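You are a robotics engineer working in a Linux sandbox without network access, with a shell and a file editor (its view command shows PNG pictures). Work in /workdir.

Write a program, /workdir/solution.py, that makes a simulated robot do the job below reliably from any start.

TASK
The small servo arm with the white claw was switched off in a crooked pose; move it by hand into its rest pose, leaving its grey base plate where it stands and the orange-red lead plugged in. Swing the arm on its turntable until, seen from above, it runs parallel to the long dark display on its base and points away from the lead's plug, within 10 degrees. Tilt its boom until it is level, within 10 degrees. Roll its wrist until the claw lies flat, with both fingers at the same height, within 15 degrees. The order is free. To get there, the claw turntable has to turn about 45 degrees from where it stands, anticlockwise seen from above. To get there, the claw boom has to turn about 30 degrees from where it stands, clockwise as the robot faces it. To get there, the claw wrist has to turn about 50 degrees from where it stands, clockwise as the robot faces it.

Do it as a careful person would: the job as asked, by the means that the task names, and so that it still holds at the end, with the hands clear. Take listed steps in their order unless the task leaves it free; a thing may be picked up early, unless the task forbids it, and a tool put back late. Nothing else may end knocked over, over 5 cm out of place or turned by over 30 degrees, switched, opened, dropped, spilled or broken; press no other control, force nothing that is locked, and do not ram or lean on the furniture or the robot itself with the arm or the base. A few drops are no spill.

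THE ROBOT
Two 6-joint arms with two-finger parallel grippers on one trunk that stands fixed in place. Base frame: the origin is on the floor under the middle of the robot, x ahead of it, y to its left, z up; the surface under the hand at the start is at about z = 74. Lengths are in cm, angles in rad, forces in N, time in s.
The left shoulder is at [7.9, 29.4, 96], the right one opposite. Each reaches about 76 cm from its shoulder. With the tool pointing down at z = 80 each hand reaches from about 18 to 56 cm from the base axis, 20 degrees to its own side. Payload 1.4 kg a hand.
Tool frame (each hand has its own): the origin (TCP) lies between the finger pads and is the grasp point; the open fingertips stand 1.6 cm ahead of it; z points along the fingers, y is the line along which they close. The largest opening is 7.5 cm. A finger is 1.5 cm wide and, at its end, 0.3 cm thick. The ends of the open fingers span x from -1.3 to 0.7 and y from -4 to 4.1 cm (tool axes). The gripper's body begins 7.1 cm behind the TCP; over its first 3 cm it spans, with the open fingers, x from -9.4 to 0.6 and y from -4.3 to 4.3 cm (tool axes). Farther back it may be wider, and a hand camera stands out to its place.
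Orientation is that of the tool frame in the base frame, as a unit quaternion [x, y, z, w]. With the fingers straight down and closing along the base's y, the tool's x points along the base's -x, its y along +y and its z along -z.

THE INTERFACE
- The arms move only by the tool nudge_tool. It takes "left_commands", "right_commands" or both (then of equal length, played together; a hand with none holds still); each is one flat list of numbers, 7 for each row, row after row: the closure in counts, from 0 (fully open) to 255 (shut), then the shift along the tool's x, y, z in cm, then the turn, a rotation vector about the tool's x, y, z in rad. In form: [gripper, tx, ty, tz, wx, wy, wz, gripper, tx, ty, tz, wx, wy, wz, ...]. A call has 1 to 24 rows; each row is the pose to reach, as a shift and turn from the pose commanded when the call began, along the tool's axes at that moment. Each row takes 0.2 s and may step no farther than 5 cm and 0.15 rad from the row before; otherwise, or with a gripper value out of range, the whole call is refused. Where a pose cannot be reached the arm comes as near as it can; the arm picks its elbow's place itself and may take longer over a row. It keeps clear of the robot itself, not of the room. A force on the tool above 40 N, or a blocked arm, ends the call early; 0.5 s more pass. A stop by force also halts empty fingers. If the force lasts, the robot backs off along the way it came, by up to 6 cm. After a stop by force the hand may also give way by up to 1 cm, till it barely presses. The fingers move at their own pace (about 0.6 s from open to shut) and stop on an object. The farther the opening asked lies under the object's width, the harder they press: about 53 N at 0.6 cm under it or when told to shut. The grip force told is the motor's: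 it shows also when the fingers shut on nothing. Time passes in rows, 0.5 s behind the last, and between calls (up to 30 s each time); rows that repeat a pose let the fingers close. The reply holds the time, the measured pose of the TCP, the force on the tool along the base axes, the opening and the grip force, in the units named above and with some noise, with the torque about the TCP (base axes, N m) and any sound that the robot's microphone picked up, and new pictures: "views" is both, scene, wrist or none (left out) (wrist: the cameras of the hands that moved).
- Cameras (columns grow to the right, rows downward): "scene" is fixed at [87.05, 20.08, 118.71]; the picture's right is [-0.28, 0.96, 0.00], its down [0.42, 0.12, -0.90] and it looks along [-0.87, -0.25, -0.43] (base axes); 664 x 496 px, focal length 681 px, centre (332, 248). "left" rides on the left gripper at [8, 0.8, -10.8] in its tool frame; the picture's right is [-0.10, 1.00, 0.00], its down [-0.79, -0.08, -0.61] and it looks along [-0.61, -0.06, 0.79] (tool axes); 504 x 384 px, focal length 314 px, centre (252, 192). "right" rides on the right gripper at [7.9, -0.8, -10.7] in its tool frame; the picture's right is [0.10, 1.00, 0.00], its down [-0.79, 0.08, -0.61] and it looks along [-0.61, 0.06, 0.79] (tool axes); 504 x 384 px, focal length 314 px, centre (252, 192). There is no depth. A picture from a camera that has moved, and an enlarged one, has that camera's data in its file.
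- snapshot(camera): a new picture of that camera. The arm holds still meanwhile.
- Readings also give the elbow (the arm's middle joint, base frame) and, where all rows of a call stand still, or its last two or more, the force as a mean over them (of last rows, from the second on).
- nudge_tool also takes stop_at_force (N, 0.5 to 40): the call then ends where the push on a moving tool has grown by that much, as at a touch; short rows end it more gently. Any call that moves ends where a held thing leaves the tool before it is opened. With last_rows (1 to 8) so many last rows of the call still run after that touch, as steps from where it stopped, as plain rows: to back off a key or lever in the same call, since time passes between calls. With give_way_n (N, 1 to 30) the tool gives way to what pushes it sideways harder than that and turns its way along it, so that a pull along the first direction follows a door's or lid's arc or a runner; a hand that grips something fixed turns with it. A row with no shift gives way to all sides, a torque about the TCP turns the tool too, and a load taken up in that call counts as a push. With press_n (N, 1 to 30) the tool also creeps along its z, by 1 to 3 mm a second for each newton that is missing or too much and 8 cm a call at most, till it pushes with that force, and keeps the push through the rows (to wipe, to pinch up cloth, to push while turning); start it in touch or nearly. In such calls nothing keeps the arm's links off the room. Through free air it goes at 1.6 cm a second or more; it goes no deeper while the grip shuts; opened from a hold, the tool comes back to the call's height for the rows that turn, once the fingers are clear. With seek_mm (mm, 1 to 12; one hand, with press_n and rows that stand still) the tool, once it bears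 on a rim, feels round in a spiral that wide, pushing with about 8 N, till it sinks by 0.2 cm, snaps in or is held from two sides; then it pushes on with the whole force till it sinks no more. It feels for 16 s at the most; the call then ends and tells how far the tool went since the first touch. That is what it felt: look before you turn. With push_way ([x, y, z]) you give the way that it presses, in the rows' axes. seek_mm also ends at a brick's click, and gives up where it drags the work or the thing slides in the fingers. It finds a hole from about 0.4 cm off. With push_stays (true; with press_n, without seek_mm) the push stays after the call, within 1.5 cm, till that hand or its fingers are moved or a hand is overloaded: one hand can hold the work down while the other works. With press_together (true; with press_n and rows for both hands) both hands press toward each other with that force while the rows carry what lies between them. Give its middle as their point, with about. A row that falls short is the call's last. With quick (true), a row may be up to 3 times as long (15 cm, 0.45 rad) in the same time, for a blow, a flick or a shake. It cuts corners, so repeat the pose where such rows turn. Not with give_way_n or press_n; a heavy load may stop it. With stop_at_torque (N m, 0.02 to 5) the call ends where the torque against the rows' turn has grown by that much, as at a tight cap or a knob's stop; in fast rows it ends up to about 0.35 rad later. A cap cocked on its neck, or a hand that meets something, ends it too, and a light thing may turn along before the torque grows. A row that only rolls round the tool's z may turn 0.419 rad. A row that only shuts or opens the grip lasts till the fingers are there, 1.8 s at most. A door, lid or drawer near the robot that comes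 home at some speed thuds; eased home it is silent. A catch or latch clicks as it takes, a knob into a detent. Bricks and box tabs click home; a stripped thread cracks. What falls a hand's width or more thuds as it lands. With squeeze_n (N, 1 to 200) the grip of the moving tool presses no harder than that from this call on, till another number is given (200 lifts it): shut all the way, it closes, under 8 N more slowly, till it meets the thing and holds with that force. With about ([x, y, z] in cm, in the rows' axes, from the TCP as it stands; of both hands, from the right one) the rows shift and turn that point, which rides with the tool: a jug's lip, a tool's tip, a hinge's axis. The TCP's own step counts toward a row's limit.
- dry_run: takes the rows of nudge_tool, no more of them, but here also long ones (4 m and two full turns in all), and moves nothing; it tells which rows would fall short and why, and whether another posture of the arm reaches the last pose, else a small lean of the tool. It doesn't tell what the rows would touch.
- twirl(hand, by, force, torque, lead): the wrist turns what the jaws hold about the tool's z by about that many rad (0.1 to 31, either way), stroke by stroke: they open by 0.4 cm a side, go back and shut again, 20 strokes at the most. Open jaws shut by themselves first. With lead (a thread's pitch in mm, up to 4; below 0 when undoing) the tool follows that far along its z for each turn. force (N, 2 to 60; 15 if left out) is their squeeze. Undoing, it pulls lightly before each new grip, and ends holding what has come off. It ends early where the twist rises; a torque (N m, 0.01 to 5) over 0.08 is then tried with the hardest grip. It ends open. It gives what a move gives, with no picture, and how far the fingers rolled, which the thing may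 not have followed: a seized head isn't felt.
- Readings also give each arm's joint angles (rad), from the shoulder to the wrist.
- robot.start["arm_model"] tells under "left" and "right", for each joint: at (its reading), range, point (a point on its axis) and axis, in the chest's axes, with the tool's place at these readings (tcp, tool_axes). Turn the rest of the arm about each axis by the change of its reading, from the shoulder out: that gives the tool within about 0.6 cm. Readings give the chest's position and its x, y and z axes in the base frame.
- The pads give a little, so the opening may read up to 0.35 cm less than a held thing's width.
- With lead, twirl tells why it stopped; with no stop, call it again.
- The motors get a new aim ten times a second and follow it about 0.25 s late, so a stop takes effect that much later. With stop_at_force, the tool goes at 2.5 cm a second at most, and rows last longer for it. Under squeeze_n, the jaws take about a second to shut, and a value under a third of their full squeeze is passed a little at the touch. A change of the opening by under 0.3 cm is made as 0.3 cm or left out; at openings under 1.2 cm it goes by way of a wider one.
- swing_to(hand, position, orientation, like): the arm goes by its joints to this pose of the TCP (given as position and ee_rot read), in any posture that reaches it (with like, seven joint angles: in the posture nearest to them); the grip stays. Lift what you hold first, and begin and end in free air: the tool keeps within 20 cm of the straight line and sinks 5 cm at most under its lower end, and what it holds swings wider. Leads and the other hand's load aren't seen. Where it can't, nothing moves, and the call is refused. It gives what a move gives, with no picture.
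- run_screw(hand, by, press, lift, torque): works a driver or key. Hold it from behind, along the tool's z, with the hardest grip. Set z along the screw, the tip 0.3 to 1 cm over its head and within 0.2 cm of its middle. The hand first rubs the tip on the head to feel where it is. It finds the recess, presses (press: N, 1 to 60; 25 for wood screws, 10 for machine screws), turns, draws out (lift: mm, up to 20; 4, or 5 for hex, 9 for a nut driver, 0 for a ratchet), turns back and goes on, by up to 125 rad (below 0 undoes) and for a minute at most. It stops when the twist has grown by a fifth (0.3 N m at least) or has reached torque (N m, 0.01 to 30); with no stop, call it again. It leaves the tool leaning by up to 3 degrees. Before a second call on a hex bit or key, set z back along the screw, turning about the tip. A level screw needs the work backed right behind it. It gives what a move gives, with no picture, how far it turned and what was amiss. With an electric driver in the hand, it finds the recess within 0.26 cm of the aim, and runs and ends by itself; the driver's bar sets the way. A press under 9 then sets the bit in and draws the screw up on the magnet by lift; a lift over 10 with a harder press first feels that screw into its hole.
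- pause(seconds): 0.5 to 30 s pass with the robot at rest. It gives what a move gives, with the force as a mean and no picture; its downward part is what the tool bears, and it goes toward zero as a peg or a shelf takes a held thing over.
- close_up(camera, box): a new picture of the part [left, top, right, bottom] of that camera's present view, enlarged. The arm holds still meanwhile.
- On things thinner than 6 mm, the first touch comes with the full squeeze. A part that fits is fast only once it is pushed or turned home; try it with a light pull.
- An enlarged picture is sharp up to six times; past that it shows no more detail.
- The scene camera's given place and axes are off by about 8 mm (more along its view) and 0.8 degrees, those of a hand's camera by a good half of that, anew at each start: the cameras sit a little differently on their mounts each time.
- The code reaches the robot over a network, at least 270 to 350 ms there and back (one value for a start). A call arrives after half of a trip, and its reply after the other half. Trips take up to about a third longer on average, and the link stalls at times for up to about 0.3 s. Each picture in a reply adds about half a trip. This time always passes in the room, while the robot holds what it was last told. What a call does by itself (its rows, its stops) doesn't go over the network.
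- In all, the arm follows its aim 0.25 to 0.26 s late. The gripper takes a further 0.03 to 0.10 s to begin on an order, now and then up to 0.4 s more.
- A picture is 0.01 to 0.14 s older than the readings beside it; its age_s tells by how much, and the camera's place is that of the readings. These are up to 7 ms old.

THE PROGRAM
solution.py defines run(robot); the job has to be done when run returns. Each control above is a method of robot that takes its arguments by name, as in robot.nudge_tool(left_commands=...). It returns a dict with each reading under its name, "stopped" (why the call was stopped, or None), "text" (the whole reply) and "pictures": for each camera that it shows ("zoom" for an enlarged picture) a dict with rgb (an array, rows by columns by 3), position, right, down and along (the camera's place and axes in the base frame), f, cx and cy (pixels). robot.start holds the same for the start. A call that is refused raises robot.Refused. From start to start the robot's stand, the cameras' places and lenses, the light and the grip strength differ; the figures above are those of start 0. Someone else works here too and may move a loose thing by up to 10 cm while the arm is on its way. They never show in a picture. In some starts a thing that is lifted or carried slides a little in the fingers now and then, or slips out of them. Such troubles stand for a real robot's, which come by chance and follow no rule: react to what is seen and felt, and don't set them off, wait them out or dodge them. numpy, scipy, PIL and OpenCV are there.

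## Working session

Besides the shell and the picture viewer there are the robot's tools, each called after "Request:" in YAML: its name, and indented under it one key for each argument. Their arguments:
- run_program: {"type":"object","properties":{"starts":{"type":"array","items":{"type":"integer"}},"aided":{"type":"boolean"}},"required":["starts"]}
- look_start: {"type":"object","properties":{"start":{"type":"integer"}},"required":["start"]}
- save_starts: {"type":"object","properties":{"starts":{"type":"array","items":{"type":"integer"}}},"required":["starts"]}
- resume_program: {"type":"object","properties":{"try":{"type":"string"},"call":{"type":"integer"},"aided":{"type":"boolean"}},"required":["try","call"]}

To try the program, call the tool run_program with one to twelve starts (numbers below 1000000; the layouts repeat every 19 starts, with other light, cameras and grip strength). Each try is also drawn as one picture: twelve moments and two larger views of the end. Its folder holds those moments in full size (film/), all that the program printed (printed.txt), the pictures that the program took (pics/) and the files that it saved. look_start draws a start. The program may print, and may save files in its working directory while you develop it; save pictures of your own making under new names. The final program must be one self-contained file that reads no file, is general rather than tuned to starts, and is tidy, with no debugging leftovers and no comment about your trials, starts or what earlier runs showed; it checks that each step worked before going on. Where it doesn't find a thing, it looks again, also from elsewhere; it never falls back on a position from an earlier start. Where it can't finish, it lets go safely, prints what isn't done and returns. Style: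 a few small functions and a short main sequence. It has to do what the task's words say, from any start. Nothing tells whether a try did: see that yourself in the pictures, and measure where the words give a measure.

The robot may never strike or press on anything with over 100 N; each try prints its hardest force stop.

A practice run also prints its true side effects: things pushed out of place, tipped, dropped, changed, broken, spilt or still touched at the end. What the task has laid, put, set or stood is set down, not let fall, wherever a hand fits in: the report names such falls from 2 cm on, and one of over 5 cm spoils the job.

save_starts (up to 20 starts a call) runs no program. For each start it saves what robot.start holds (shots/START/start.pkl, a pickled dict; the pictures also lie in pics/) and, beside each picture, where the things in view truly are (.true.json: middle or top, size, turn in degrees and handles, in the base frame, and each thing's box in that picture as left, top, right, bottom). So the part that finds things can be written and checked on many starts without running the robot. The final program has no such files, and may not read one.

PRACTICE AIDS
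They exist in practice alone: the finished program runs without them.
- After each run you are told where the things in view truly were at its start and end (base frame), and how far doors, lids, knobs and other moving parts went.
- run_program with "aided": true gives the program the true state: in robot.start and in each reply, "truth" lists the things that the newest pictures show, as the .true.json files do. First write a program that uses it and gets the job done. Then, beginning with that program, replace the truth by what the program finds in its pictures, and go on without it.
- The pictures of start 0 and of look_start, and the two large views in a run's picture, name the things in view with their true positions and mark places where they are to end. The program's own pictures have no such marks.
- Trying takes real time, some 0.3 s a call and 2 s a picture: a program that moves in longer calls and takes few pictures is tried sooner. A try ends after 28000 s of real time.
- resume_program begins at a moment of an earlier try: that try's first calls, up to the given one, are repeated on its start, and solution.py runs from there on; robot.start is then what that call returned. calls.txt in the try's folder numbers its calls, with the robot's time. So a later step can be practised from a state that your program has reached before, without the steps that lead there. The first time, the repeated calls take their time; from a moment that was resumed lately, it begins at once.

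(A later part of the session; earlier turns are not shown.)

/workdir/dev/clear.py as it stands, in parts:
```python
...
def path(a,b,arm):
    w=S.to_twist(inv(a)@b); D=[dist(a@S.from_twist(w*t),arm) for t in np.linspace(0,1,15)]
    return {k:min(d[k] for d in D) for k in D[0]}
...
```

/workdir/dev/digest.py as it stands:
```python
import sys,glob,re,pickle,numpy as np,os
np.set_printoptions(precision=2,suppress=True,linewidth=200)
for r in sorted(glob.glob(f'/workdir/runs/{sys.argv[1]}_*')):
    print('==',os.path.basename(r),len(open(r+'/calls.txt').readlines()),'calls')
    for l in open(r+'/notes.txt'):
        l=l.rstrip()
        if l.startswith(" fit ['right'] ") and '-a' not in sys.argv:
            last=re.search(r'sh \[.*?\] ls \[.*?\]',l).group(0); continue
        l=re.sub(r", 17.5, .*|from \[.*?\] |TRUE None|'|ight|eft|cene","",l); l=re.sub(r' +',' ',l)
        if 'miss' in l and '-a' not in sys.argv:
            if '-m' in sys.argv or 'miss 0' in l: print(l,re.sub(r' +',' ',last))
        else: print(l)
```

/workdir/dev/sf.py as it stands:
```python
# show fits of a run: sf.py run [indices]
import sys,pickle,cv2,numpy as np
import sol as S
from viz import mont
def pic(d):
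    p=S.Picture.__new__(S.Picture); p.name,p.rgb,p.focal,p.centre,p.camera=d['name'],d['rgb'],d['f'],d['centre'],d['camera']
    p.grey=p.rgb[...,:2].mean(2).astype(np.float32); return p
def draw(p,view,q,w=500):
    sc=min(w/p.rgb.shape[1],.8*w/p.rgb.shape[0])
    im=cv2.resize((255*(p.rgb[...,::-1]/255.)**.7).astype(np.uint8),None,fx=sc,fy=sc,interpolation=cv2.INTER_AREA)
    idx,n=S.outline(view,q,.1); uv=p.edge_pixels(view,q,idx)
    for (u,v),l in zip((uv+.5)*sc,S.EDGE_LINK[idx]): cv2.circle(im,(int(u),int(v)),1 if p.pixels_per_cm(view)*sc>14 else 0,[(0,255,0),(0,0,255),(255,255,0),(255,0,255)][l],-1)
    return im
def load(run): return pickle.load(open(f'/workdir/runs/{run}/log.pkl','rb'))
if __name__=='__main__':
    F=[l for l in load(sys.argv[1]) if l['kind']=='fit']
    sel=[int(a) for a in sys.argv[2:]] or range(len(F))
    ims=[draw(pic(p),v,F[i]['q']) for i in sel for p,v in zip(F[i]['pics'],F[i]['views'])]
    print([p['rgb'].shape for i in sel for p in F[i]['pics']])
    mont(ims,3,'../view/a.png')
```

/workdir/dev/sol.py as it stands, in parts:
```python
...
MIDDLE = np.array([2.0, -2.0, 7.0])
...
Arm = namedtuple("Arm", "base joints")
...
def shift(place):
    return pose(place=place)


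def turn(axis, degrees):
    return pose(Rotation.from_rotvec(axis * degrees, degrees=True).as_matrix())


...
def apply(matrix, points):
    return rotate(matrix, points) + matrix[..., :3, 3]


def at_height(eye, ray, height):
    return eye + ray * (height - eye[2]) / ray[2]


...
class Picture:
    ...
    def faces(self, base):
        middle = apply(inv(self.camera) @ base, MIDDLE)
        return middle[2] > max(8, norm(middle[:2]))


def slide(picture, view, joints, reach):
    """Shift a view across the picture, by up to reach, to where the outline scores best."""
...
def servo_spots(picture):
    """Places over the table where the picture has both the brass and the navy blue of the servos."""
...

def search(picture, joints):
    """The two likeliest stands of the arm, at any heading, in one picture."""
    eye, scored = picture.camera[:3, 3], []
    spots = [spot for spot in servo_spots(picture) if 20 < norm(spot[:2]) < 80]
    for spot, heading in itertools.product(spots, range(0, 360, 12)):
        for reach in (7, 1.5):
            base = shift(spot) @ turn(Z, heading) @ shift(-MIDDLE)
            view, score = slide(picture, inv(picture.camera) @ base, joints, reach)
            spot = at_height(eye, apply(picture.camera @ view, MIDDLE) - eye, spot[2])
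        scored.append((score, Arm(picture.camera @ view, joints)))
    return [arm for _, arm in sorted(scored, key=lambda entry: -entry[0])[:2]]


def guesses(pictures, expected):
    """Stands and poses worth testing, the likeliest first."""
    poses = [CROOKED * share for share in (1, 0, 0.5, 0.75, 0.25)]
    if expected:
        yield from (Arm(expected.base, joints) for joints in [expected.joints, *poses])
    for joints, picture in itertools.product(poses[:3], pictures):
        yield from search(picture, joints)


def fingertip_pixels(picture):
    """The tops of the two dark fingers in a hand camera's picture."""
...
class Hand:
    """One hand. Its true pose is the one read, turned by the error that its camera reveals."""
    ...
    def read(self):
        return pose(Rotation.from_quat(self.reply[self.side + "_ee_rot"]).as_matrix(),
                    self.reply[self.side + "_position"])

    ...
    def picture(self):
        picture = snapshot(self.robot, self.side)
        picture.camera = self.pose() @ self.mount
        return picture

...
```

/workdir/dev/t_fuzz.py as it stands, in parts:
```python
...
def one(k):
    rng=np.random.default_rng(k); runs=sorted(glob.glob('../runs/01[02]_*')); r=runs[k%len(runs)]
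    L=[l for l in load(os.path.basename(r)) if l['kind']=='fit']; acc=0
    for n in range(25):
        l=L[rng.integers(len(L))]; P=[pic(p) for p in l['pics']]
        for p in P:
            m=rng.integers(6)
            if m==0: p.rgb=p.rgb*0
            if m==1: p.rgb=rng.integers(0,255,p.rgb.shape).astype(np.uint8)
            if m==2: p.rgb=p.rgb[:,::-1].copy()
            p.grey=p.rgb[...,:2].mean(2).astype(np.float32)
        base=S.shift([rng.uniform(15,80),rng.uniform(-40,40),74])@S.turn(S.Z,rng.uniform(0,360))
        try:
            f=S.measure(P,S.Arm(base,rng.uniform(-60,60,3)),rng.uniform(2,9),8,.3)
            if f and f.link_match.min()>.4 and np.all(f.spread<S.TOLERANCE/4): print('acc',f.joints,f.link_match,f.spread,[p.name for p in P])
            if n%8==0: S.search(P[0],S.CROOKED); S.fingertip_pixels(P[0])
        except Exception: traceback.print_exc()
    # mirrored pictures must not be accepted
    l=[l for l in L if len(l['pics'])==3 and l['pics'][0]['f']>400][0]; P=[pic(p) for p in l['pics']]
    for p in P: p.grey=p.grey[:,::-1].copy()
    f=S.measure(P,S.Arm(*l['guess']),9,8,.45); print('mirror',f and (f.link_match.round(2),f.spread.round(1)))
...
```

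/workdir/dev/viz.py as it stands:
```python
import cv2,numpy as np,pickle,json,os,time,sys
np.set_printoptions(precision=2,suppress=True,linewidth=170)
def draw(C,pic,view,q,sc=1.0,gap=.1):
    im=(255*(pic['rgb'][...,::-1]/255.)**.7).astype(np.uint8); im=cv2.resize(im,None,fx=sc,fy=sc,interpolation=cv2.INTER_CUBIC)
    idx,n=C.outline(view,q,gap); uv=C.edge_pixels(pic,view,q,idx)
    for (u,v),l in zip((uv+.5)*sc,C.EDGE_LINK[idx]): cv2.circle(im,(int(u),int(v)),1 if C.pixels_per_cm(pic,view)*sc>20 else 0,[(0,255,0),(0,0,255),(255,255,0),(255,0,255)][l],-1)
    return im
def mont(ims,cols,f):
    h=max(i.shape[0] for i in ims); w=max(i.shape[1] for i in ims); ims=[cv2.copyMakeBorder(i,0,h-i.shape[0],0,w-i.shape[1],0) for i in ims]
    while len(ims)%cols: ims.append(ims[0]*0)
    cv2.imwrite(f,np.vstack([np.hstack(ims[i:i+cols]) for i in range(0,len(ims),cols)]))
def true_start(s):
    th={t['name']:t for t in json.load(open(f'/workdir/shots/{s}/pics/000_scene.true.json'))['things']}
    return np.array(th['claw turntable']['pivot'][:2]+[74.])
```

```bash
cd /workdir/dev; python - <<'EOF'
s=open('sol.py').read()
a=s.index('def search('); b=s.index('def guesses(')
s=s[:a]+'''def try_stand(picture, spot, heading, joints):
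    """Score and best place of the arm at one heading near a spot."""
    eye = picture.camera[:3, 3]
    for reach in (7, 1.5):
        base = shift(spot) @ turn(Z, heading) @ shift(-MIDDLE)
        if not picture.faces(base):
            return -1, Arm(base, joints)
        view, score = slide(picture, inv(picture.camera) @ base, joints, reach)
        spot = at_height(eye, apply(picture.camera @ view, MIDDLE) - eye, spot[2])
    return score, Arm(picture.camera @ view, joints)


def search(picture, joints):
    """The two likeliest stands of the arm within the robot's reach, at any heading, in one picture."""
    scored = [try_stand(picture, spot, heading, joints)
              for spot in servo_spots(picture) if 20 < norm(spot[:2]) < 80 for heading in range(0, 360, 12)]
    return [arm for _, arm in sorted(scored, key=lambda entry: -entry[0])[:2]]


'''+s[b:]
open('sol.py','w').write(s)
t=open('t_fuzz.py').read()
t=t.replace("m=rng.integers(6)","m=p.m=rng.integers(6)").replace("[p.name for p in P])","[(p.name,int(p.m)) for p in P])")
open('t_fuzz.py','w').write(t)
EOF
OMP_NUM_THREADS=1 python t_fuzz.py 2>&1 | tail -20
cat > fault.py <<'EOF'

# fault injection, by start number
_approach, _follow, _Pic = approach, Hand.follow, Picture.__init__
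FAULT = {"mode": None, "n": 0}
def approach(hand, arm):
    if FAULT["mode"] == "moved" and FAULT["n"] == 0:
        FAULT["n"] = 1; arm = Arm(shift([-5, 7, 0]) @ arm.base, arm.joints)
    return _approach(hand, arm)
def follow(self, poses, **o):
    if FAULT["mode"] == "slip" and self.closure and len(poses) > 10 and FAULT["n"] < 2:
        FAULT["n"] += 1; _follow(self, poses[:len(poses) * (4 if FAULT["n"] == 1 else 7) // 10], **o); return False
    return _follow(self, poses, **o)
def pinit(self, name, data):
    if FAULT["mode"] == "blind" or (FAULT["mode"] == "noscene" and name == "scene"):
        data = dict(data, rgb=data["rgb"] * 0 + 128)
    _Pic(self, name, data)
Hand.follow, Picture.__init__ = follow, pinit
_run2 = run
def run(robot):
    FAULT["mode"] = MODE; _run2(robot)
EOF
(cat sol.py tail.py fault.py; echo 'MODE="slip"') > ../solution.py
```

```text
(no output)
```

Request:
run_program:
  starts: [2,4]
  aided: true

```text
start 2: the program ran to its end; ended at 137 s after 85 calls; force stops 0; side effects: none; picture: runs/013_start2/film.png
truly, at the start (base frame, cm): claw turntable middle [49.7, 5.3, 81.5], turned to -45.0 degrees (shut -75.0, open 75.0); claw boom middle [46.5, 2.8, 84.9], turned to 29.9 degrees (shut -25.0, open 50.0); claw wrist middle [43.8, -1.9, 86.6], turned to 50.0 degrees (shut -75.0, open 75.0); claw finger middle [40.0, -2.9, 88.3], turned to 17.5 degrees (shut 0.0, open 35.0); claw thumb middle [42.9, -3.7, 91.0], turned to 17.5 degrees (shut 0.0, open 35.0); servo claw rig middle [50.0, 5.0, 76.5], turned -90.0 degrees; pan knob middle [52.4, 36.9, 76.9], turned to 0.0 degrees (shut -150.0, open 150.0); knob board middle [57.2, 33.7, 76.0], turned -52.0 degrees; servo lead middle [65.1, 26.6, 76.0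]; crocodile clip middle [60.0, 41.2, 80.0], turned -142.0 degrees
truly, at the end (base frame, cm): claw turntable middle [49.6, 5.0, 81.5], turned to -0.9 degrees (shut -75.0, open 75.0); claw boom middle [49.0, 0.4, 82.6], turned to -0.6 degrees (shut -25.0, open 50.0); claw wrist middle [49.2, -5.0, 81.4], turned to -1.0 degrees (shut -75.0, open 75.0); claw finger middle [47.8, -8.8, 82.7], turned to 17.5 degrees (shut 0.0, open 35.0); claw thumb middle [51.8, -8.9, 82.7], turned to 17.5 degrees (shut 0.0, open 35.0); servo lead rig plug middle [52.1, 10.2, 76.2], turned -90.0 degrees; knob board middle [57.2, 33.7, 76.0], turned -52.0 degrees; servo claw rig middle [50.0, 5.0, 76.5], turned -90.0 degrees; crocodile clip middle [60.0, 41.2, 80.0], turned -142.0 degrees; claw wire middle [61.6, 39.4, 79.8]; pan wire middle [60.5, 41.5, 79.4]; crocodile clip middle [65.8, 33.8, 79.3], turned -142.0 degrees; tilt wire middle [64.9, 38.0, 80.1]; servo lead middle [65.1, 26.6, 76.0]; weight disc middle [64.8, 41.3, 76.8], turned -102.0 degrees
truly, parts that move: claw turntable turns from -75 (shut) to 75 (open) degrees: -45 at the start, -45.5 to -0.9 on the way, -0.9 at the end; claw boom turns from -25 (shut) to 50 (open) degrees: 29.9 at the start, -0.6 to 29.9 on the way, -0.6 at the end; claw wrist turns from -75 (shut) to 75 (open) degrees: 50 at the start, -1 to 50 on the way, -1 at the end; claw finger turns from 0 (shut) to 35 (open) degrees: 17.5 at the start, 17.5 to 17.5 on the way, 17.5 at the end; claw thumb turns from 0 (shut) to 35 (open) degrees: 17.5 at the start, 17.5 to 17.5 on the way, 17.5 at the end; pan knob turns from -150 (shut) to 150 (open) degrees: 0 at the start, 0 to 0 on the way, 0 at the end; roll knob turns from -150 (shut) to 150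 (open) degrees: -0 at the start, -0 to -0 on the way, -0 at the end; tilt knob turns from -150 (shut) to 150 (open) degrees: -50 at the start, -50 to -50 on the way, -50 at the end
Done: the turntable is 0.5 degrees from rest.
Done: the boom is 0.5 degrees from rest.
Done: the wrist is 0.4 degrees from rest.
cpu 11

start 4: the program ran to its end; ended at 133 s after 85 calls; force stops 0; side effects: none; picture: runs/013_start4/film.png
truly, at the start (base frame, cm): claw turntable middle [49.7, 0.2, 81.5], turned to -45.0 degrees (shut -75.0, open 75.0); claw boom middle [46.5, -2.2, 84.9], turned to 29.9 degrees (shut -25.0, open 50.0); claw wrist middle [43.8, -6.9, 86.6], turned to 50.0 degrees (shut -75.0, open 75.0); claw finger middle [40.0, -8.0, 88.3], turned to 17.5 degrees (shut 0.0, open 35.0); claw thumb middle [42.9, -8.7, 91.0], turned to 17.5 degrees (shut 0.0, open 35.0); servo lead rig plug middle [52.1, 5.2, 76.2], turned -90.0 degrees; servo claw rig middle [50.0, 0.0, 76.5], turned -90.0 degrees; pan knob middle [52.4, 31.9, 76.9], turned to 0.0 degrees (shut -150.0, open 150.0); tilt knob middle [56.3, 26.9, 76.9], turned to -50.0 degrees (shut -150.0, open 150.0); claw knob middle [58.3, 24.4, 76.9], turned to 0.0 degrees (shut -150.0, open 150.0); knob board middle [57.2, 28.7, 76.0], turned -52.0 degrees; servo lead middle [65.1, 21.6, 76.0]; pan wire middle [60.5, 36.5, 79.4]; crocodile clip middle [65.9, 28.8, 79.3], turned -142.0 degrees
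truly, at the end (base frame, cm): claw turntable middle [49.6, 0.0, 81.5], turned to 1.6 degrees (shut -75.0, open 75.0); claw boom middle [49.2, -4.7, 82.5], turned to -1.0 degrees (shut -25.0, open 50.0); claw wrist middle [49.7, -10.0, 81.3], turned to 1.3 degrees (shut -75.0, open 75.0); claw finger middle [48.4, -13.9, 82.6], turned to 17.5 degrees (shut 0.0, open 35.0); claw thumb middle [52.4, -13.8, 82.6], turned to 17.5 degrees (shut 0.0, open 35.0); knob board middle [57.2, 28.7, 76.0], turned -52.0 degrees; claw knob middle [58.3, 24.4, 76.9], turned to 0.0 degrees (shut -150.0, open 150.0); crocodile clip middle [60.0, 36.2, 80.0], turned -142.0 degrees; servo lead rig plug middle [52.1, 5.2, 76.2], turned -90.0 degrees; claw wire middle [61.6, 34.4, 79.8]; pan wire middle [60.5, 36.5, 79.4]; servo claw rig middle [50.0, 0.0, 76.5], turned -90.0 degrees; tilt wire middle [64.9, 33.0, 80.1]; crocodile clip middle [65.9, 28.8, 79.3], turned -142.0 degrees; servo lead middle [65.1, 21.6, 76.0]; weight disc middle [64.9, 36.3, 76.8], turned -102.0 degrees
truly, parts that move: claw turntable turns from -75 (shut) to 75 (open) degrees: -45 at the start, -45.7 to 1.7 on the way, 1.6 at the end; claw boom turns from -25 (shut) to 50 (open) degrees: 29.9 at the start, -1 to 29.9 on the way, -1 at the end; claw wrist turns from -75 (shut) to 75 (open) degrees: 50 at the start, 1.3 to 50 on the way, 1.3 at the end; claw finger turns from 0 (shut) to 35 (open) degrees: 17.5 at the start, 17.5 to 17.5 on the way, 17.5 at the end; claw thumb turns from 0 (shut) to 35 (open) degrees: 17.5 at the start, 17.5 to 17.5 on the way, 17.5 at the end; pan knob turns from -150 (shut) to 150 (open) degrees: 0 at the start, 0 to 0 on the way, 0 at the end; tilt knob turns from -150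 (shut) to 150 (open) degrees: -50 at the start, -50 to -50 on the way, -50 at the end; claw knob turns from -150 (shut) to 150 (open) degrees: 0 at the start, 0 to 0 on the way, 0 at the end
Done: the turntable is 1.9 degrees from rest.
Done: the boom is 1.1 degrees from rest.
Done: the wrist is 1.5 degrees from rest.
cpu 11
```

```bash
cd /workdir/dev; python digest.py 013 -m | cut -c1-150
```

```text
== 013_start2 85 calls
 tips [163.07 155.5 330.81 167.5 ] [ 0.24 -0.35 -0.5 ] 0.065
 fit [r, l, s] q [-46.03 30.61 50.98] sp [0.72 0.55 1.32] sh [0.78 0.77 0.68] ls [0.86 0.74 0.78 0.66] TRUE [-45.0, 29.9, 50.0
 fit [r, l, s] q [-45.36 30.3 50.61] sp [0.69 0.51 1.22] sh [0.69 0.78 0.7 ] ls [0.68 0.81 0.78 0.78] TRUE [-45.0, 29.9, 50.0
 miss 14.0 [-0.5 -1.05 0.34 0.07 0.39 -0.58] err [ 1.25 0.43 -0.52] base [49.85 5.36 74.09] sh [0.66] ls [0.59 0.72 0.58 0.65]
 miss 8 [-0.27 -0.18 -0.46 1.14 0.14 -0.15] err [ 0.85 0.63 -0.82] base [49.86 5.19 74.05] sh [0.63] ls [0.66 0.54 0.52 0.61]
 miss 4 [-0.03 0.15 0.04 0.06 0.24 0.24] err [ 0.46 1.75 -0.5 ] base [49.89 5.02 73.98] sh [0.64] ls [0.6 0.62 0.74 0.47]
 miss 1.5 [-0.07 -0.09 -0.18 -0.4 0.34 0.12] err [ 0.64 1.06 -1.81] base [49.75 5.18 73.92] sh [0.56] ls [0.38 0.63 0.73 0.48]
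 miss 0 [ 0. 0.15 0.01 0.07 -0.13 -0.37] err [ 0.09 1.78 -2.02] base [49.73 5.08 73.79] sh [0.55] ls [0.29 0.74 0.69 0.46]
 fingers 4.4 9.9
 fingers 7.5 0.0
 fit [r, l, s] q [-28.37 14.52 30.48] sp [0.75 0.58 1.3 ] sh [0.24 0.78 0.71] ls [0.72 0.78 0.81 0.71] TRUE [-26.9, 13.1, 28.1
 fit [l, s] q [-28.01 14.12 30.44] sp [0.77 0.58 1.29] sh [0.8 0.73] ls [0.72 0.79 0.83 0.73] TRUE [-26.9, 13.1, 28.1
 fit [r, l, s] q [-27.23 13.46 28.77] sp [0.63 0.52 1. ] sh [0.72 0.75 0.79] ls [0.72 0.77 0.81 0.73] TRUE [-26.9, 13.1, 28.1
 miss 14.0 [-0.2 -0.51 0.21 0.22 0.04 1.84] err [0.15 1.64 0.15] base [49.97 5.39 74.25] sh [0.69] ls [0.55 0.65 0.76 0.61]
 miss 8 [-0.68 -0.35 -0.01 0.41 -0.69 -0.04] err [-0.15 1.39 -0.46] base [49.97 5.26 74.32] sh [0.72] ls [0.72 0.65 0.7 0.61]
 miss 4 [ 0.42 0.31 0. -0.71 0.72 -0.21] err [-0.47 1.26 -0.85] base [49.86 5.32 74.24] sh [0.67] ls [0.62 0.67 0.7 0.51]
 miss 1.5 [-0.07 0.03 0.02 -0.47 0.72 0.06] err [-0.49 2.05 0.53] base [50.06 5.15 74.34] sh [0.57] ls [0.57 0.53 0.61 0.4 ]
 miss 0 [-0. 0.12 0.02 0.16 -0.01 -0.22] err [-0.46 2.68 0.53] base [50.13 5.13 74.26] sh [0.59] ls [0.62 0.42 0.63 0.42]
 fingers 4.39 10.4
 fingers 7.48 0.1
 fit [r, l, s] q [-11.78 5.85 12.36] sp [0.7 0.63 1.45] sh [0.49 0.74 0.65] ls [0.7 0.76 0.78 0.58] TRUE [-9.6, 4.0, 9.7
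 fit [r, l, s] q [-9.53 4.2 10.13] sp [0.62 0.56 0.98] sh [0.71 0.77 0.72] ls [0.74 0.86 0.8 0.61] TRUE [-9.6, 4.0, 9.7
 miss 14.0 [ 0.19 -0.53 -0.02 -0.4 -1.12 1.52] err [-1. 1.85 0.74] base [49.84 5.34 74.28] sh [0.73] ls [0.82 0.58 0.69 0.66]
 miss 8 [-0.38 -0.29 0. 0.34 -0.65 -1. ] err [-0.86 1.45 0.21] base [49.78 5.39 74.46] sh [0.68] ls [0.73 0.53 0.65 0.62]
 miss 4 [ 0.22 0.19 0.04 -0.1 0.61 -0.05] err [-0.87 2.05 1. ] base [49.89 5.39 74.37] sh [0.56] ls [0.55 0.18 0.64 0.5 ]
 miss 1.5 [ 0.26 0.03 0.03 -0.15 0.68 -0.04] err [-0.04 1.47 1.04] base [50. 5.33 74.57] sh [0.61] ls [0.72 0.14 0.55 0.53]
 miss 0 [-0.25 -0.15 0.05 0.03 -0.35 -0.04] err [-0.25 1.58 0.44] base [49.89 5.33 74.5 ] sh [0.66] ls [0.8 0.17 0.53 0.48]
 fingers 4.42 12.6
 fit [l, s, r] q [-0.95 -0.29 -0.96] sp [0.57 0.57 0.96] sh [0.69 0.68 0.64] ls [0.71 0.83 0.74 0.53] TRUE [-1.0, -0.5, -0.9
 fingers 7.5 0.1
 fit [r, l, s] q [-0.75 -0.36 -0.6 ] sp [0.61 0.58 1.16] sh [0.7 0.78 0.66] ls [0.8 0.76 0.76 0.62] TRUE [-0.9, -0.6, -1.0
 fit [r, l, s] q [-0.55 -0.48 -0.39] sp [0.6 0.57 0.99] sh [0.69 0.75 0.74] ls [0.71 0.83 0.79 0.66] TRUE [-0.9, -0.6, -1.0
== 013_start4 85 calls
 tips [153.97 154.5 328.85 168.5 ] [ 0.51 -0.31 0.12] 0.011
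 fit [r, l, s] q [-46.56 31.08 50.37] sp [0.8 0.59 1.83] sh [0.75 0.68 0.59] ls [0.72 0.82 0.72 0.65] TRUE [-45.0, 29.9, 50.0
 fit [r, l, s] q [-45.58 30.61 50.46] sp [0.71 0.53 1.65] sh [0.8 0.71 0.64] ls [0.82 0.77 0.77 0.69] TRUE [-45.0, 29.9, 50.0
 miss 14.0 [-0.18 0.49 -1.27 0.84 -3.06 3.53] err [ 1.53 -3.02 3.68] base [50.82 -0.71 73.7 ] sh [0.63] ls [0.56 0.49 0.64 0.69]
 miss 8 [-0.02 -0.47 -0.38 1.23 -0.25 0.39] err [ 1.54 -2.47 3.78] base [50.73 -0.9 73.58] sh [0.6] ls [0.54 0.58 0.57 0.62]
 miss 4 [-0.09 -0.07 -0.19 0.58 0.71 -0.08] err [ 1.39 -1.81 3.97] base [50.78 -1.04 73.5 ] sh [0.59] ls [0.49 0.59 0.77 0.45]
 miss 1.5 [ 0.01 -0.06 -0.01 -0.01 0.28 -0.29] err [ 1.92 -1.91 2.2 ] base [50.56 -0.91 73.35] sh [0.52] ls [0.31 0.66 0.7 0.47]
 miss 0 [ 0. -0.07 -0. 0.3 0.35 -0.11] err [ 1.99 -1.89 2.61] base [50.59 -0.9 73.37] sh [0.51] ls [0.27 0.7 0.62 0.47]
 fingers 4.39 16.4
 fingers 7.48 0.1
 fit [r, l, s] q [-29.39 18.06 32.74] sp [0.72 0.55 1.23] sh [0.59 0.75 0.63] ls [0.74 0.72 0.76 0.63] TRUE [-27.9, 16.9, 31.1
 fit [r, l, s] q [-28.06 17.1 31.51] sp [0.65 0.51 0.96] sh [0.73 0.74 0.72] ls [0.77 0.72 0.8 0.73] TRUE [-27.9, 16.9, 31.1
 miss 14.0 [-0.25 0.37 -1.32 0.12 -0.64 0.17] err [ 2.42 -2.15 2.91] base [50.47 -0.63 73.26] sh [0.74] ls [0.69 0.66 0.76 0.67]
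 miss 8 [-0.21 -0.03 -0.09 0.81 0.28 -0.49] err [ 2.61 -2.34 2.51] base [50.54 -0.7 73.22] sh [0.72] ls [0.6 0.68 0.76 0.67]
 miss 4 [-0.04 0.07 -0.05 -0.19 0.27 -0.47] err [ 2.45 -2.67 1.9 ] base [50.42 -0.64 73.3 ] sh [0.7] ls [0.64 0.75 0.71 0.54]
 miss 1.5 [-0.14 -0.06 -0.14 -0.2 0.09 0.17] err [ 2.43 -1.83 2.08] base [50.5 -0.76 73.11] sh [0.65] ls [0.56 0.77 0.7 0.43]
 miss 0 [-0.05 0.01 0.01 -0.07 -0.02 -0.15] err [ 2.12 -0.61 3.18] base [50.7 -0.87 73.05] sh [0.6] ls [0.52 0.62 0.69 0.41]
 fingers 4.4 12.3
 fingers 7.49 0.0
 fit [r, l, s] q [-20.83 16.24 29.85] sp [0.85 0.85 3.12] sh [0.49 0.56 0.08] ls [0.8 0.56 0.5 0.15] TRUE [-7.2, 5.2, 12.7
 fit [r, l] q [-16.93 13.53 30.32] sp [1.05 1.07 4.07] sh [0.51 0.55] ls [0.82 0.58 0.5 0.21] TRUE [-7.2, 5.2, 12.7
 fit [r, l, s] q [-8.19 5.73 14.05] sp [0.69 0.54 1.12] sh [0.36 0.72 0.75] ls [0.67 0.74 0.82 0.65] TRUE [-7.2, 5.2, 12.7
 fit [l, s] q [-7.2 5.45 14.09] sp [0.75 0.57 1.22] sh [0.73 0.77] ls [0.72 0.76 0.82 0.64] TRUE [-7.2, 5.2, 12.7
 miss 14.0 [ 0.18 0.75 -1.17 0.65 0.2 -1.14] err [2.5 0.43 0.51] base [50.12 -0.05 73.34] sh [0.76] ls [0.83 0.58 0.7 0.73]
 miss 8 [-0.17 -0.1 -0.16 0.41 -0.33 -0.86] err [2.85 0.37 0.84] base [50.31 -0.21 73.27] sh [0.7] ls [0.76 0.53 0.69 0.59]
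 miss 4 [-0.11 -0.18 0.03 0.22 0.22 -0.26] err [ 3.09 -0.1 0.76] base [50.3 -0.39 73.34] sh [0.54] ls [0.51 0.21 0.65 0.46]
 miss 1.5 [-0.18 0.13 0.02 -0.27 0.12 0.15] err [ 3.41 -0.37 0.95] base [50.39 -0.39 73.41] sh [0.6] ls [0.68 0.12 0.67 0.49]
 miss 0 [ 0.07 -0.03 -0.06 -0.09 0.2 -0.25] err [ 3.62 -0.47 1.39] base [50.43 -0.35 73.52] sh [0.58] ls [0.75 0.18 0.4 0.5 ]
 fingers 4.43 13.9
 fit [l, s, r] q [ 1.49 -1.05 1.53] sp [0.54 0.5 0.83] sh [0.71 0.73 0.65] ls [0.76 0.82 0.77 0.56] TRUE [1.7, -1.0, 1.3
 fingers 7.49 0.1
 fit [r, l, s] q [ 1.8 -1.06 1.41] sp [0.62 0.52 0.97] sh [0.73 0.71 0.77] ls [0.82 0.79 0.83 0.61] TRUE [1.6, -1.0, 1.3
 fit [r, l, s] q [ 1.92 -1.08 1.53] sp [0.61 0.5 0.9 ] sh [0.7 0.76 0.77] ls [0.76 0.82 0.82 0.65] TRUE [1.6, -1.0, 1.3
```

```bash
cd /workdir/dev; OMP_NUM_THREADS=1 python -u t_fuzz.py 2>&1 | sort | uniq -c | tail -20
sed -i 's/FAULT\["mode"\] == "moved" and/"moved" in FAULT["mode"] and/; s/(FAULT\["mode"\] == "noscene" and/("noscene" in FAULT["mode"] and/' fault.py
(cat sol.py tail.py fault.py; echo 'MODE="moved noscene"') > ../solution.py
```

```text
      1 acc [-53.31  21.82 -42.16] [0.65 0.64 0.46 0.58] [1.35 1.25 2.52] [('right', 0), ('left', 2), ('scene', 1)]
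      1 acc [-6.81  5.98 -3.56] [0.71 0.64 0.56 0.52] [0.77 0.74 1.84] [('right', 5), ('left', 5), ('scene', 1)]
     12 mirror None
```

Request:
run_program:
  starts: [6,7]
  aided: true

```text
start 6: the program ran to its end; ended at 81 s after 51 calls; force stops 0; side effects: none; picture: runs/014_start6/film.png
truly, at the start (base frame, cm): claw turntable middle [44.7, 5.2, 81.5], turned to -45.0 degrees (shut -75.0, open 75.0); claw boom middle [41.5, 2.8, 84.9], turned to 29.9 degrees (shut -25.0, open 50.0); claw wrist middle [38.8, -1.9, 86.6], turned to 50.0 degrees (shut -75.0, open 75.0); claw thumb middle [37.9, -3.7, 91.0], turned to 17.5 degrees (shut 0.0, open 35.0); claw finger middle [35.0, -3.0, 88.3], turned to 17.5 degrees (shut 0.0, open 35.0); servo claw rig middle [45.0, 5.0, 76.5], turned -90.0 degrees; roll knob middle [49.4, 34.4, 76.9], turned to -0.0 degrees (shut -150.0, open 150.0); pan knob middle [47.4, 36.9, 76.9], turned to 0.0 degrees (shut -150.0, open 150.0); knob board middle [52.2, 33.7, 76.0], turned -52.0 degrees; servo lead middle [60.1, 26.6, 76.0]; claw wire middle [56.6, 39.4, 79.8]; crocodile clip middle [55.0, 41.2, 80.0], turned -142.0 degrees; roll wire middle [55.3, 41.6, 79.3]; pan wire middle [55.5, 41.5, 79.4]; tilt wire middle [59.9, 38.0, 80.1]
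truly, at the end (base frame, cm): claw turntable middle [44.6, 5.0, 81.5], turned to -2.1 degrees (shut -75.0, open 75.0); claw boom middle [43.9, 0.4, 82.4], turned to -2.5 degrees (shut -25.0, open 50.0); claw wrist middle [44.0, -4.9, 81.1], turned to -2.3 degrees (shut -75.0, open 75.0); claw finger middle [42.5, -8.8, 82.3], turned to 17.5 degrees (shut 0.0, open 35.0); claw thumb middle [46.5, -8.9, 82.2], turned to 17.5 degrees (shut 0.0, open 35.0); servo lead rig plug middle [47.1, 10.2, 76.2], turned -90.0 degrees; knob board middle [52.2, 33.7, 76.0], turned -52.0 degrees; servo claw rig middle [45.0, 5.0, 76.5], turned -90.0 degrees; crocodile clip middle [55.0, 41.2, 80.0], turned -142.0 degrees; claw wire middle [56.6, 39.4, 79.8]; pan wire middle [55.5, 41.5, 79.4]; crocodile clip middle [60.9, 33.8, 79.3], turned -142.0 degrees; tilt wire middle [59.9, 38.0, 80.1]; servo lead middle [60.1, 26.6, 76.0]; weight disc middle [59.9, 41.3, 76.8], turned -102.0 degrees; test cube middle [65.0, -28.5, 74.8], turned -78.0 degrees
truly, parts that move: claw turntable turns from -75 (shut) to 75 (open) degrees: -45 at the start, -46.1 to -2.1 on the way, -2.1 at the end; claw boom turns from -25 (shut) to 50 (open) degrees: 29.9 at the start, -2.5 to 29.9 on the way, -2.5 at the end; claw wrist turns from -75 (shut) to 75 (open) degrees: 50 at the start, -2.3 to 50 on the way, -2.3 at the end; claw thumb turns from 0 (shut) to 35 (open) degrees: 17.5 at the start, 17.5 to 17.5 on the way, 17.5 at the end; claw finger turns from 0 (shut) to 35 (open) degrees: 17.5 at the start, 17.5 to 17.5 on the way, 17.5 at the end; roll knob turns from -150 (shut) to 150 (open) degrees: -0 at the start, -0 to -0 on the way, -0 at the end; pan knob turns from -150 (shut) to 150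 (open) degrees: 0 at the start, 0 to 0 on the way, 0 at the end; tilt knob turns from -150 (shut) to 150 (open) degrees: -50 at the start, -50 to -50 on the way, -50 at the end
  !! right hand out of reach, approached as far as the arm can: row 12 (row 12: joint 4 at its end (1 is at the shoulder); short by 2.2 cm and 0.07 rad)
  !! right hand out of reach, approached as far as the arm can: row 1 (row 1: joint 4 at its end (1 is at the shoulder); short by 0.9 cm and 0.0 rad)
Done: the turntable is 1.6 degrees from rest.
Done: the boom is 2.3 degrees from rest.
Done: the wrist is 1.7 degrees from rest.
cpu 10

start 7: the program ran to its end; ended at 82 s after 51 calls; force stops 0; side effects: none; picture: runs/014_start7/film.png
truly, at the start (base frame, cm): claw turntable middle [49.7, 0.2, 81.5], turned to -45.0 degrees (shut -75.0, open 75.0); claw boom middle [46.5, -2.2, 84.9], turned to 29.9 degrees (shut -25.0, open 50.0); claw wrist middle [43.8, -6.9, 86.6], turned to 50.0 degrees (shut -75.0, open 75.0); claw thumb middle [42.9, -8.7, 91.0], turned to 17.5 degrees (shut 0.0, open 35.0); claw finger middle [40.0, -8.0, 88.3], turned to 17.5 degrees (shut 0.0, open 35.0); servo claw rig middle [50.0, 0.0, 76.5], turned -90.0 degrees; pan knob middle [52.4, 31.9, 76.9], turned to 0.0 degrees (shut -150.0, open 150.0); knob board middle [57.2, 28.7, 76.0], turned -52.0 degrees; test cube middle [70.0, -33.5, 74.8], turned -78.0 degrees
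truly, at the end (base frame, cm): claw turntable middle [49.6, 0.0, 81.5], turned to 0.7 degrees (shut -75.0, open 75.0); claw boom middle [49.1, -4.7, 82.5], turned to -1.6 degrees (shut -25.0, open 50.0); claw wrist middle [49.5, -10.0, 81.2], turned to -1.1 degrees (shut -75.0, open 75.0); claw finger middle [48.2, -13.9, 82.5], turned to 17.5 degrees (shut 0.0, open 35.0); claw thumb middle [52.1, -13.9, 82.4], turned to 17.5 degrees (shut 0.0, open 35.0); knob board middle [57.2, 28.7, 76.0], turned -52.0 degrees; claw knob middle [58.3, 24.4, 76.9], turned to 0.0 degrees (shut -150.0, open 150.0); crocodile clip middle [60.0, 36.2, 80.0], turned -142.0 degrees; servo lead rig plug middle [52.1, 5.2, 76.2], turned -90.0 degrees; claw wire middle [61.6, 34.4, 79.8]; pan wire middle [60.5, 36.5, 79.4]; servo claw rig middle [50.0, 0.0, 76.5], turned -90.0 degrees; tilt wire middle [64.9, 33.0, 80.1]; crocodile clip middle [65.9, 28.8, 79.3], turned -142.0 degrees; servo lead middle [65.1, 21.6, 76.0]; weight disc middle [64.9, 36.3, 76.8], turned -102.0 degrees
truly, parts that move: claw turntable turns from -75 (shut) to 75 (open) degrees: -45 at the start, -45 to 0.7 on the way, 0.7 at the end; claw boom turns from -25 (shut) to 50 (open) degrees: 29.9 at the start, -1.6 to 29.9 on the way, -1.6 at the end; claw wrist turns from -75 (shut) to 75 (open) degrees: 50 at the start, -1.1 to 50 on the way, -1.1 at the end; claw thumb turns from 0 (shut) to 35 (open) degrees: 17.5 at the start, 17.5 to 17.5 on the way, 17.5 at the end; claw finger turns from 0 (shut) to 35 (open) degrees: 17.5 at the start, 17.5 to 17.5 on the way, 17.5 at the end; pan knob turns from -150 (shut) to 150 (open) degrees: 0 at the start, 0 to 0 on the way, 0 at the end; tilt knob turns from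 -150 (shut) to 150 (open) degrees: -50 at the start, -50 to -50 on the way, -50 at the end; claw knob turns from -150 (shut) to 150 (open) degrees: 0 at the start, 0 to 0 on the way, 0 at the end
Done: the turntable is 1.4 degrees from rest.
Done: the boom is 1.7 degrees from rest.
Done: the wrist is 0.5 degrees from rest.
cpu 10
```

```bash
cd /workdir/dev; python digest.py 014 -a | cut -c1-130 | grep -v "fit \[r\] .*sh \[0.[5-9]"
```

```text
== 014_start6 51 calls
 tips [163.56 137.5 331.55 153.5 ] [ 0.2 0.52 -0.42] 0.046
 fit [r, l, s] q [-45.54 30.99 49.91] sp [0.95 0.78 1.61] sh [0.71 0.59 0. ] ls [0.76 0.69 0.6 0.65] TRUE [-45.0, 29.9, 50.0
 fit [r, l] q [-45.54 30.99 49.91] sp [0.95 0.78 1.61] sh [0.71 0.59] ls [0.76 0.69 0.6 0.65] TRUE [-45.0, 29.9, 50.0
 fit [r, l, s] q [-45.44 30.55 50.21] sp [0.91 0.73 1.52] sh [0.71 0.69 0. ] ls [0.68 0.68 0.68 0.67] TRUE [-45.0, 29.9, 50.0
 fit [r, l] q [-45.44 30.55 50.21] sp [0.91 0.73 1.52] sh [0.71 0.69] ls [0.68 0.68 0.68 0.67] TRUE [-45.0, 29.9, 50.0
 miss 14.0 [-4.8 3.34 -3.57 -0.96 -0.28 0.83] err [ 2.23 1.14 -1.89] base [44.69 4.73 74.31]
 fit [r, l, s] q [-46.35 31.24 50.89] sp [0.96 0.78 1.76] sh [0.65 0.61 0. ] ls [0.73 0.68 0.58 0.68] TRUE [-45.0, 29.9, 50.0
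 fit [r, l] q [-46.35 31.24 50.89] sp [0.96 0.78 1.76] sh [0.65 0.61] ls [0.73 0.68 0.58 0.68] TRUE [-45.0, 29.9, 50.0
 fit [r, l, s] q [-45.66 30.59 50.48] sp [0.9 0.71 1.52] sh [0.68 0.69 0. ] ls [0.67 0.71 0.69 0.64] TRUE [-45.0, 29.9, 50.0
 fit [r, l] q [-45.66 30.59 50.48] sp [0.9 0.71 1.52] sh [0.68 0.69] ls [0.67 0.71 0.69 0.64] TRUE [-45.0, 29.9, 50.0
 miss 14.0 [-1.28 -0.93 0.22 -0.96 0.89 0.74] err [ 2.29 1.45 -1.43] base [44.89 4.78 74.26]
 miss 8 [-0.03 0.56 0.3 -0.18 0.53 -0.85] err [ 1.74 1.72 -1.97] base [44.91 4.76 74.13]
 miss 4 [ 0.09 -0.63 -0.46 0.65 -0.13 0.16] err [ 1.42 2.33 -1.82] base [44.96 4.83 73.97]
 miss 1.5 [ 0.16 -0.35 -0.27 -0.03 -0.77 0.68] err [ 1.43 1.89 -2.24] base [44.92 4.96 73.95]
 miss 0 [ 0.28 0.33 -0.01 0.05 0.78 -0.61] err [ 1.28 2.55 -2.93] base [44.85 4.97 73.78]
 fingers 4.41 10.3
 fit [l, s, r] q [-1.03 -2.24 -2.15] sp [0.74 0.89 1.33] sh [0.6 0. 0.62] ls [0.67 0.64 0.6 0.48] TRUE [-2.2, -2.5, -2.3
 fit [l, r] q [-1.03 -2.24 -2.15] sp [0.74 0.89 1.33] sh [0.6 0.62] ls [0.67 0.64 0.6 0.48] TRUE [-2.2, -2.5, -2.3
 fingers 7.49 0.0
 fit [r, l, s] q [-1.51 -1.86 -1.81] sp [0.79 0.96 1.56] sh [0.67 0.65 0. ] ls [0.75 0.57 0.68 0.49] TRUE [-2.1, -2.5, -2.3
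 fit [r, l] q [-1.51 -1.86 -1.81] sp [0.79 0.96 1.56] sh [0.67 0.65] ls [0.75 0.57 0.68 0.49] TRUE [-2.1, -2.5, -2.3
 fit [r, l, s] q [-1.61 -2.27 -1.7 ] sp [0.72 0.87 1.3 ] sh [0.72 0.69 0. ] ls [0.79 0.7 0.77 0.5 ] TRUE [-2.1, -2.5, -2.3
 fit [r, l] q [-1.61 -2.27 -1.7 ] sp [0.72 0.87 1.3 ] sh [0.72 0.69] ls [0.79 0.7 0.77 0.5 ] TRUE [-2.1, -2.5, -2.3
== 014_start7 51 calls
 tips [165.06 143.5 341.13 160.5 ] [-0.1 0.01 0.25] 0.07
 fit [r, l, s] q [-45.49 30.55 51.07] sp [0.99 0.82 3.25] sh [0.68 0.69 0. ] ls [0.72 0.61 0.72 0.56] TRUE [-45.0, 29.9, 50.0
 fit [r, l] q [-45.49 30.55 51.07] sp [0.99 0.82 3.25] sh [0.68 0.69] ls [0.72 0.61 0.72 0.56] TRUE [-45.0, 29.9, 50.0
 fit [r, l, s] q [-45.22 30.49 51.46] sp [0.89 0.72 3.13] sh [0.76 0.7 0. ] ls [0.74 0.76 0.75 0.65] TRUE [-45.0, 29.9, 50.0
 fit [r, l] q [-45.22 30.49 51.46] sp [0.89 0.72 3.13] sh [0.76 0.7 ] ls [0.74 0.76 0.75 0.65] TRUE [-45.0, 29.9, 50.0
 miss 14.0 [-4.69 5.48 -5.64 1.57 -0.46 3.55] err [ 2.92 -1.08 2.3 ] base [50.35 0.44 73.96]
 fit [r, l, s] q [-45.09 30.51 52.34] sp [1.01 0.87 4.7 ] sh [0.71 0.69 0. ] ls [0.78 0.55 0.73 0.48] TRUE [-45.0, 29.9, 50.0
 fit [r, l] q [-45.09 30.51 52.34] sp [1.01 0.87 4.7 ] sh [0.71 0.69] ls [0.78 0.55 0.73 0.48] TRUE [-45.0, 29.9, 50.0
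 fit [r, l, s] q [-45.02 30.49 51.94] sp [0.9 0.73 3.16] sh [0.77 0.73 0. ] ls [0.76 0.74 0.79 0.68] TRUE [-45.0, 29.9, 50.0
 fit [r, l] q [-45.02 30.49 51.94] sp [0.9 0.73 3.16] sh [0.77 0.73] ls [0.76 0.74 0.79 0.68] TRUE [-45.0, 29.9, 50.0
 miss 14.0 [ 0.39 0.13 -0.87 0.13 0.98 0.18] err [ 2.91 -0.11 2.94] base [50.37 0.22 73.95]
 miss 8 [-0.3 -0.42 -0.62 0.37 0.26 0.32] err [3.02 0.14 2.99] base [50.55 0. 73.94]
 miss 4 [ 0.13 0.18 -0.05 0.57 0.31 -0.52] err [3.07 0.86 3.18] base [50.56 -0.17 73.87]
 miss 1.5 [ 0.01 0.15 0.18 -0.16 0.33 -0.12] err [2.41 1.29 2.32] base [50.38 -0.21 73.74]
 miss 0 [ 0.01 -0.03 -0.09 -0.52 0.22 0.33] err [1.66 2.06 2.47] base [50.44 -0.28 73.64]
 fingers 4.38 10.1
 fit [l, s, r] q [ 0.66 -1.28 -1.14] sp [0.62 0.82 1.18] sh [0.72 0. 0.62] ls [0.75 0.83 0.71 0.4 ] TRUE [0.7, -1.6, -1.1
 fit [l, r] q [ 0.66 -1.28 -1.14] sp [0.62 0.82 1.18] sh [0.72 0.62] ls [0.75 0.83 0.71 0.4 ] TRUE [0.7, -1.6, -1.1
 fingers 7.49 0.0
 fit [r, l, s] q [ 1.01 -1.36 -0.98] sp [0.84 0.91 1.61] sh [0.62 0.72 0. ] ls [0.72 0.76 0.67 0.52] TRUE [0.7, -1.6, -1.1
 fit [r, l] q [ 1.01 -1.36 -0.98] sp [0.84 0.91 1.61] sh [0.62 0.72] ls [0.72 0.76 0.67 0.52] TRUE [0.7, -1.6, -1.1
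 fit [r, l, s] q [ 1.36 -1.73 -0.48] sp [0.8 0.84 1.28] sh [0.69 0.76 0. ] ls [0.73 0.83 0.75 0.53] TRUE [0.7, -1.6, -1.1
 fit [r, l] q [ 1.36 -1.73 -0.48] sp [0.8 0.84 1.28] sh [0.69 0.76] ls [0.73 0.83 0.75 0.53] TRUE [0.7, -1.6, -1.1
```

```bash
cd /workdir/dev; cat > t_tips2.py <<'EOF'
from sf import *
import glob,os
np.set_printoptions(precision=1,suppress=True,linewidth=170)
ims=[];seen=set()
for r in sorted(glob.glob('../runs/0[01][0-9]_*'))[::-1]:
    st=r.split('start')[1]
    if st in seen or not os.path.exists(r+'/notes.txt'): continue
    T=[l for l in load(os.path.basename(r)) if l['kind']=='tips']
    if not T: continue
    seen.add(st); p=pic(T[0]['pic']); a=S.fingertip_pixels(p)
    g0=cv2.imread(r+'/pics/000_right.png')[...,1:].mean(2).astype(np.float32)
    p.grey=np.maximum(p.grey,g0); b=S.fingertip_pixels(p)
    print(st,a.ravel(),(b-a).ravel())
    im=p.rgb[90:240,100:410,::-1].copy()
    for u,v in a: cv2.circle(im,(int(u-100),int(v-90)),3,(0,0,255),1)
    ims+=[im,cv2.cvtColor(p.grey[90:240,100:410].astype(np.uint8),cv2.COLOR_GRAY2BGR)]
mont(ims,4,'../view/a.png')
print({round(pickle.load(open(f,'rb'))['right_width'],1) for f in glob.glob('../shots/*/start.pkl')})
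EOF
python t_tips2.py
```

```text
7 [165.1 143.5 341.1 160.5] [ 0.  0. -0.  0.]
6 [163.6 137.5 331.5 153.5] [ 0.1  0.  -0.1 -1. ]
4 [154.  154.5 328.9 168.5] [0.1 0.  0.  0. ]
2 [163.1 155.5 330.8 167.5] [0.1 0.  0.  0. ]
5 [168.1 148.5 344.  164.5] [0. 0. 0. 0.]
40 [168.2 149.5 329.6 161.5] [-0.   0.  -0.2  0. ]
0 [174.5 153.5 333.9 167.5] [0. 0. 0. 0.]
9 [169.7 153.5 334.3 165.5] [-0.1  0.   0.5  1. ]
14 [166.1 151.5 336.4 164.5] [ 0.  0. -0.  0.]
1002 [150.6 146.5 340.7 163.5] [ 0.   0.  -0.1  0. ]
{7.5}
```

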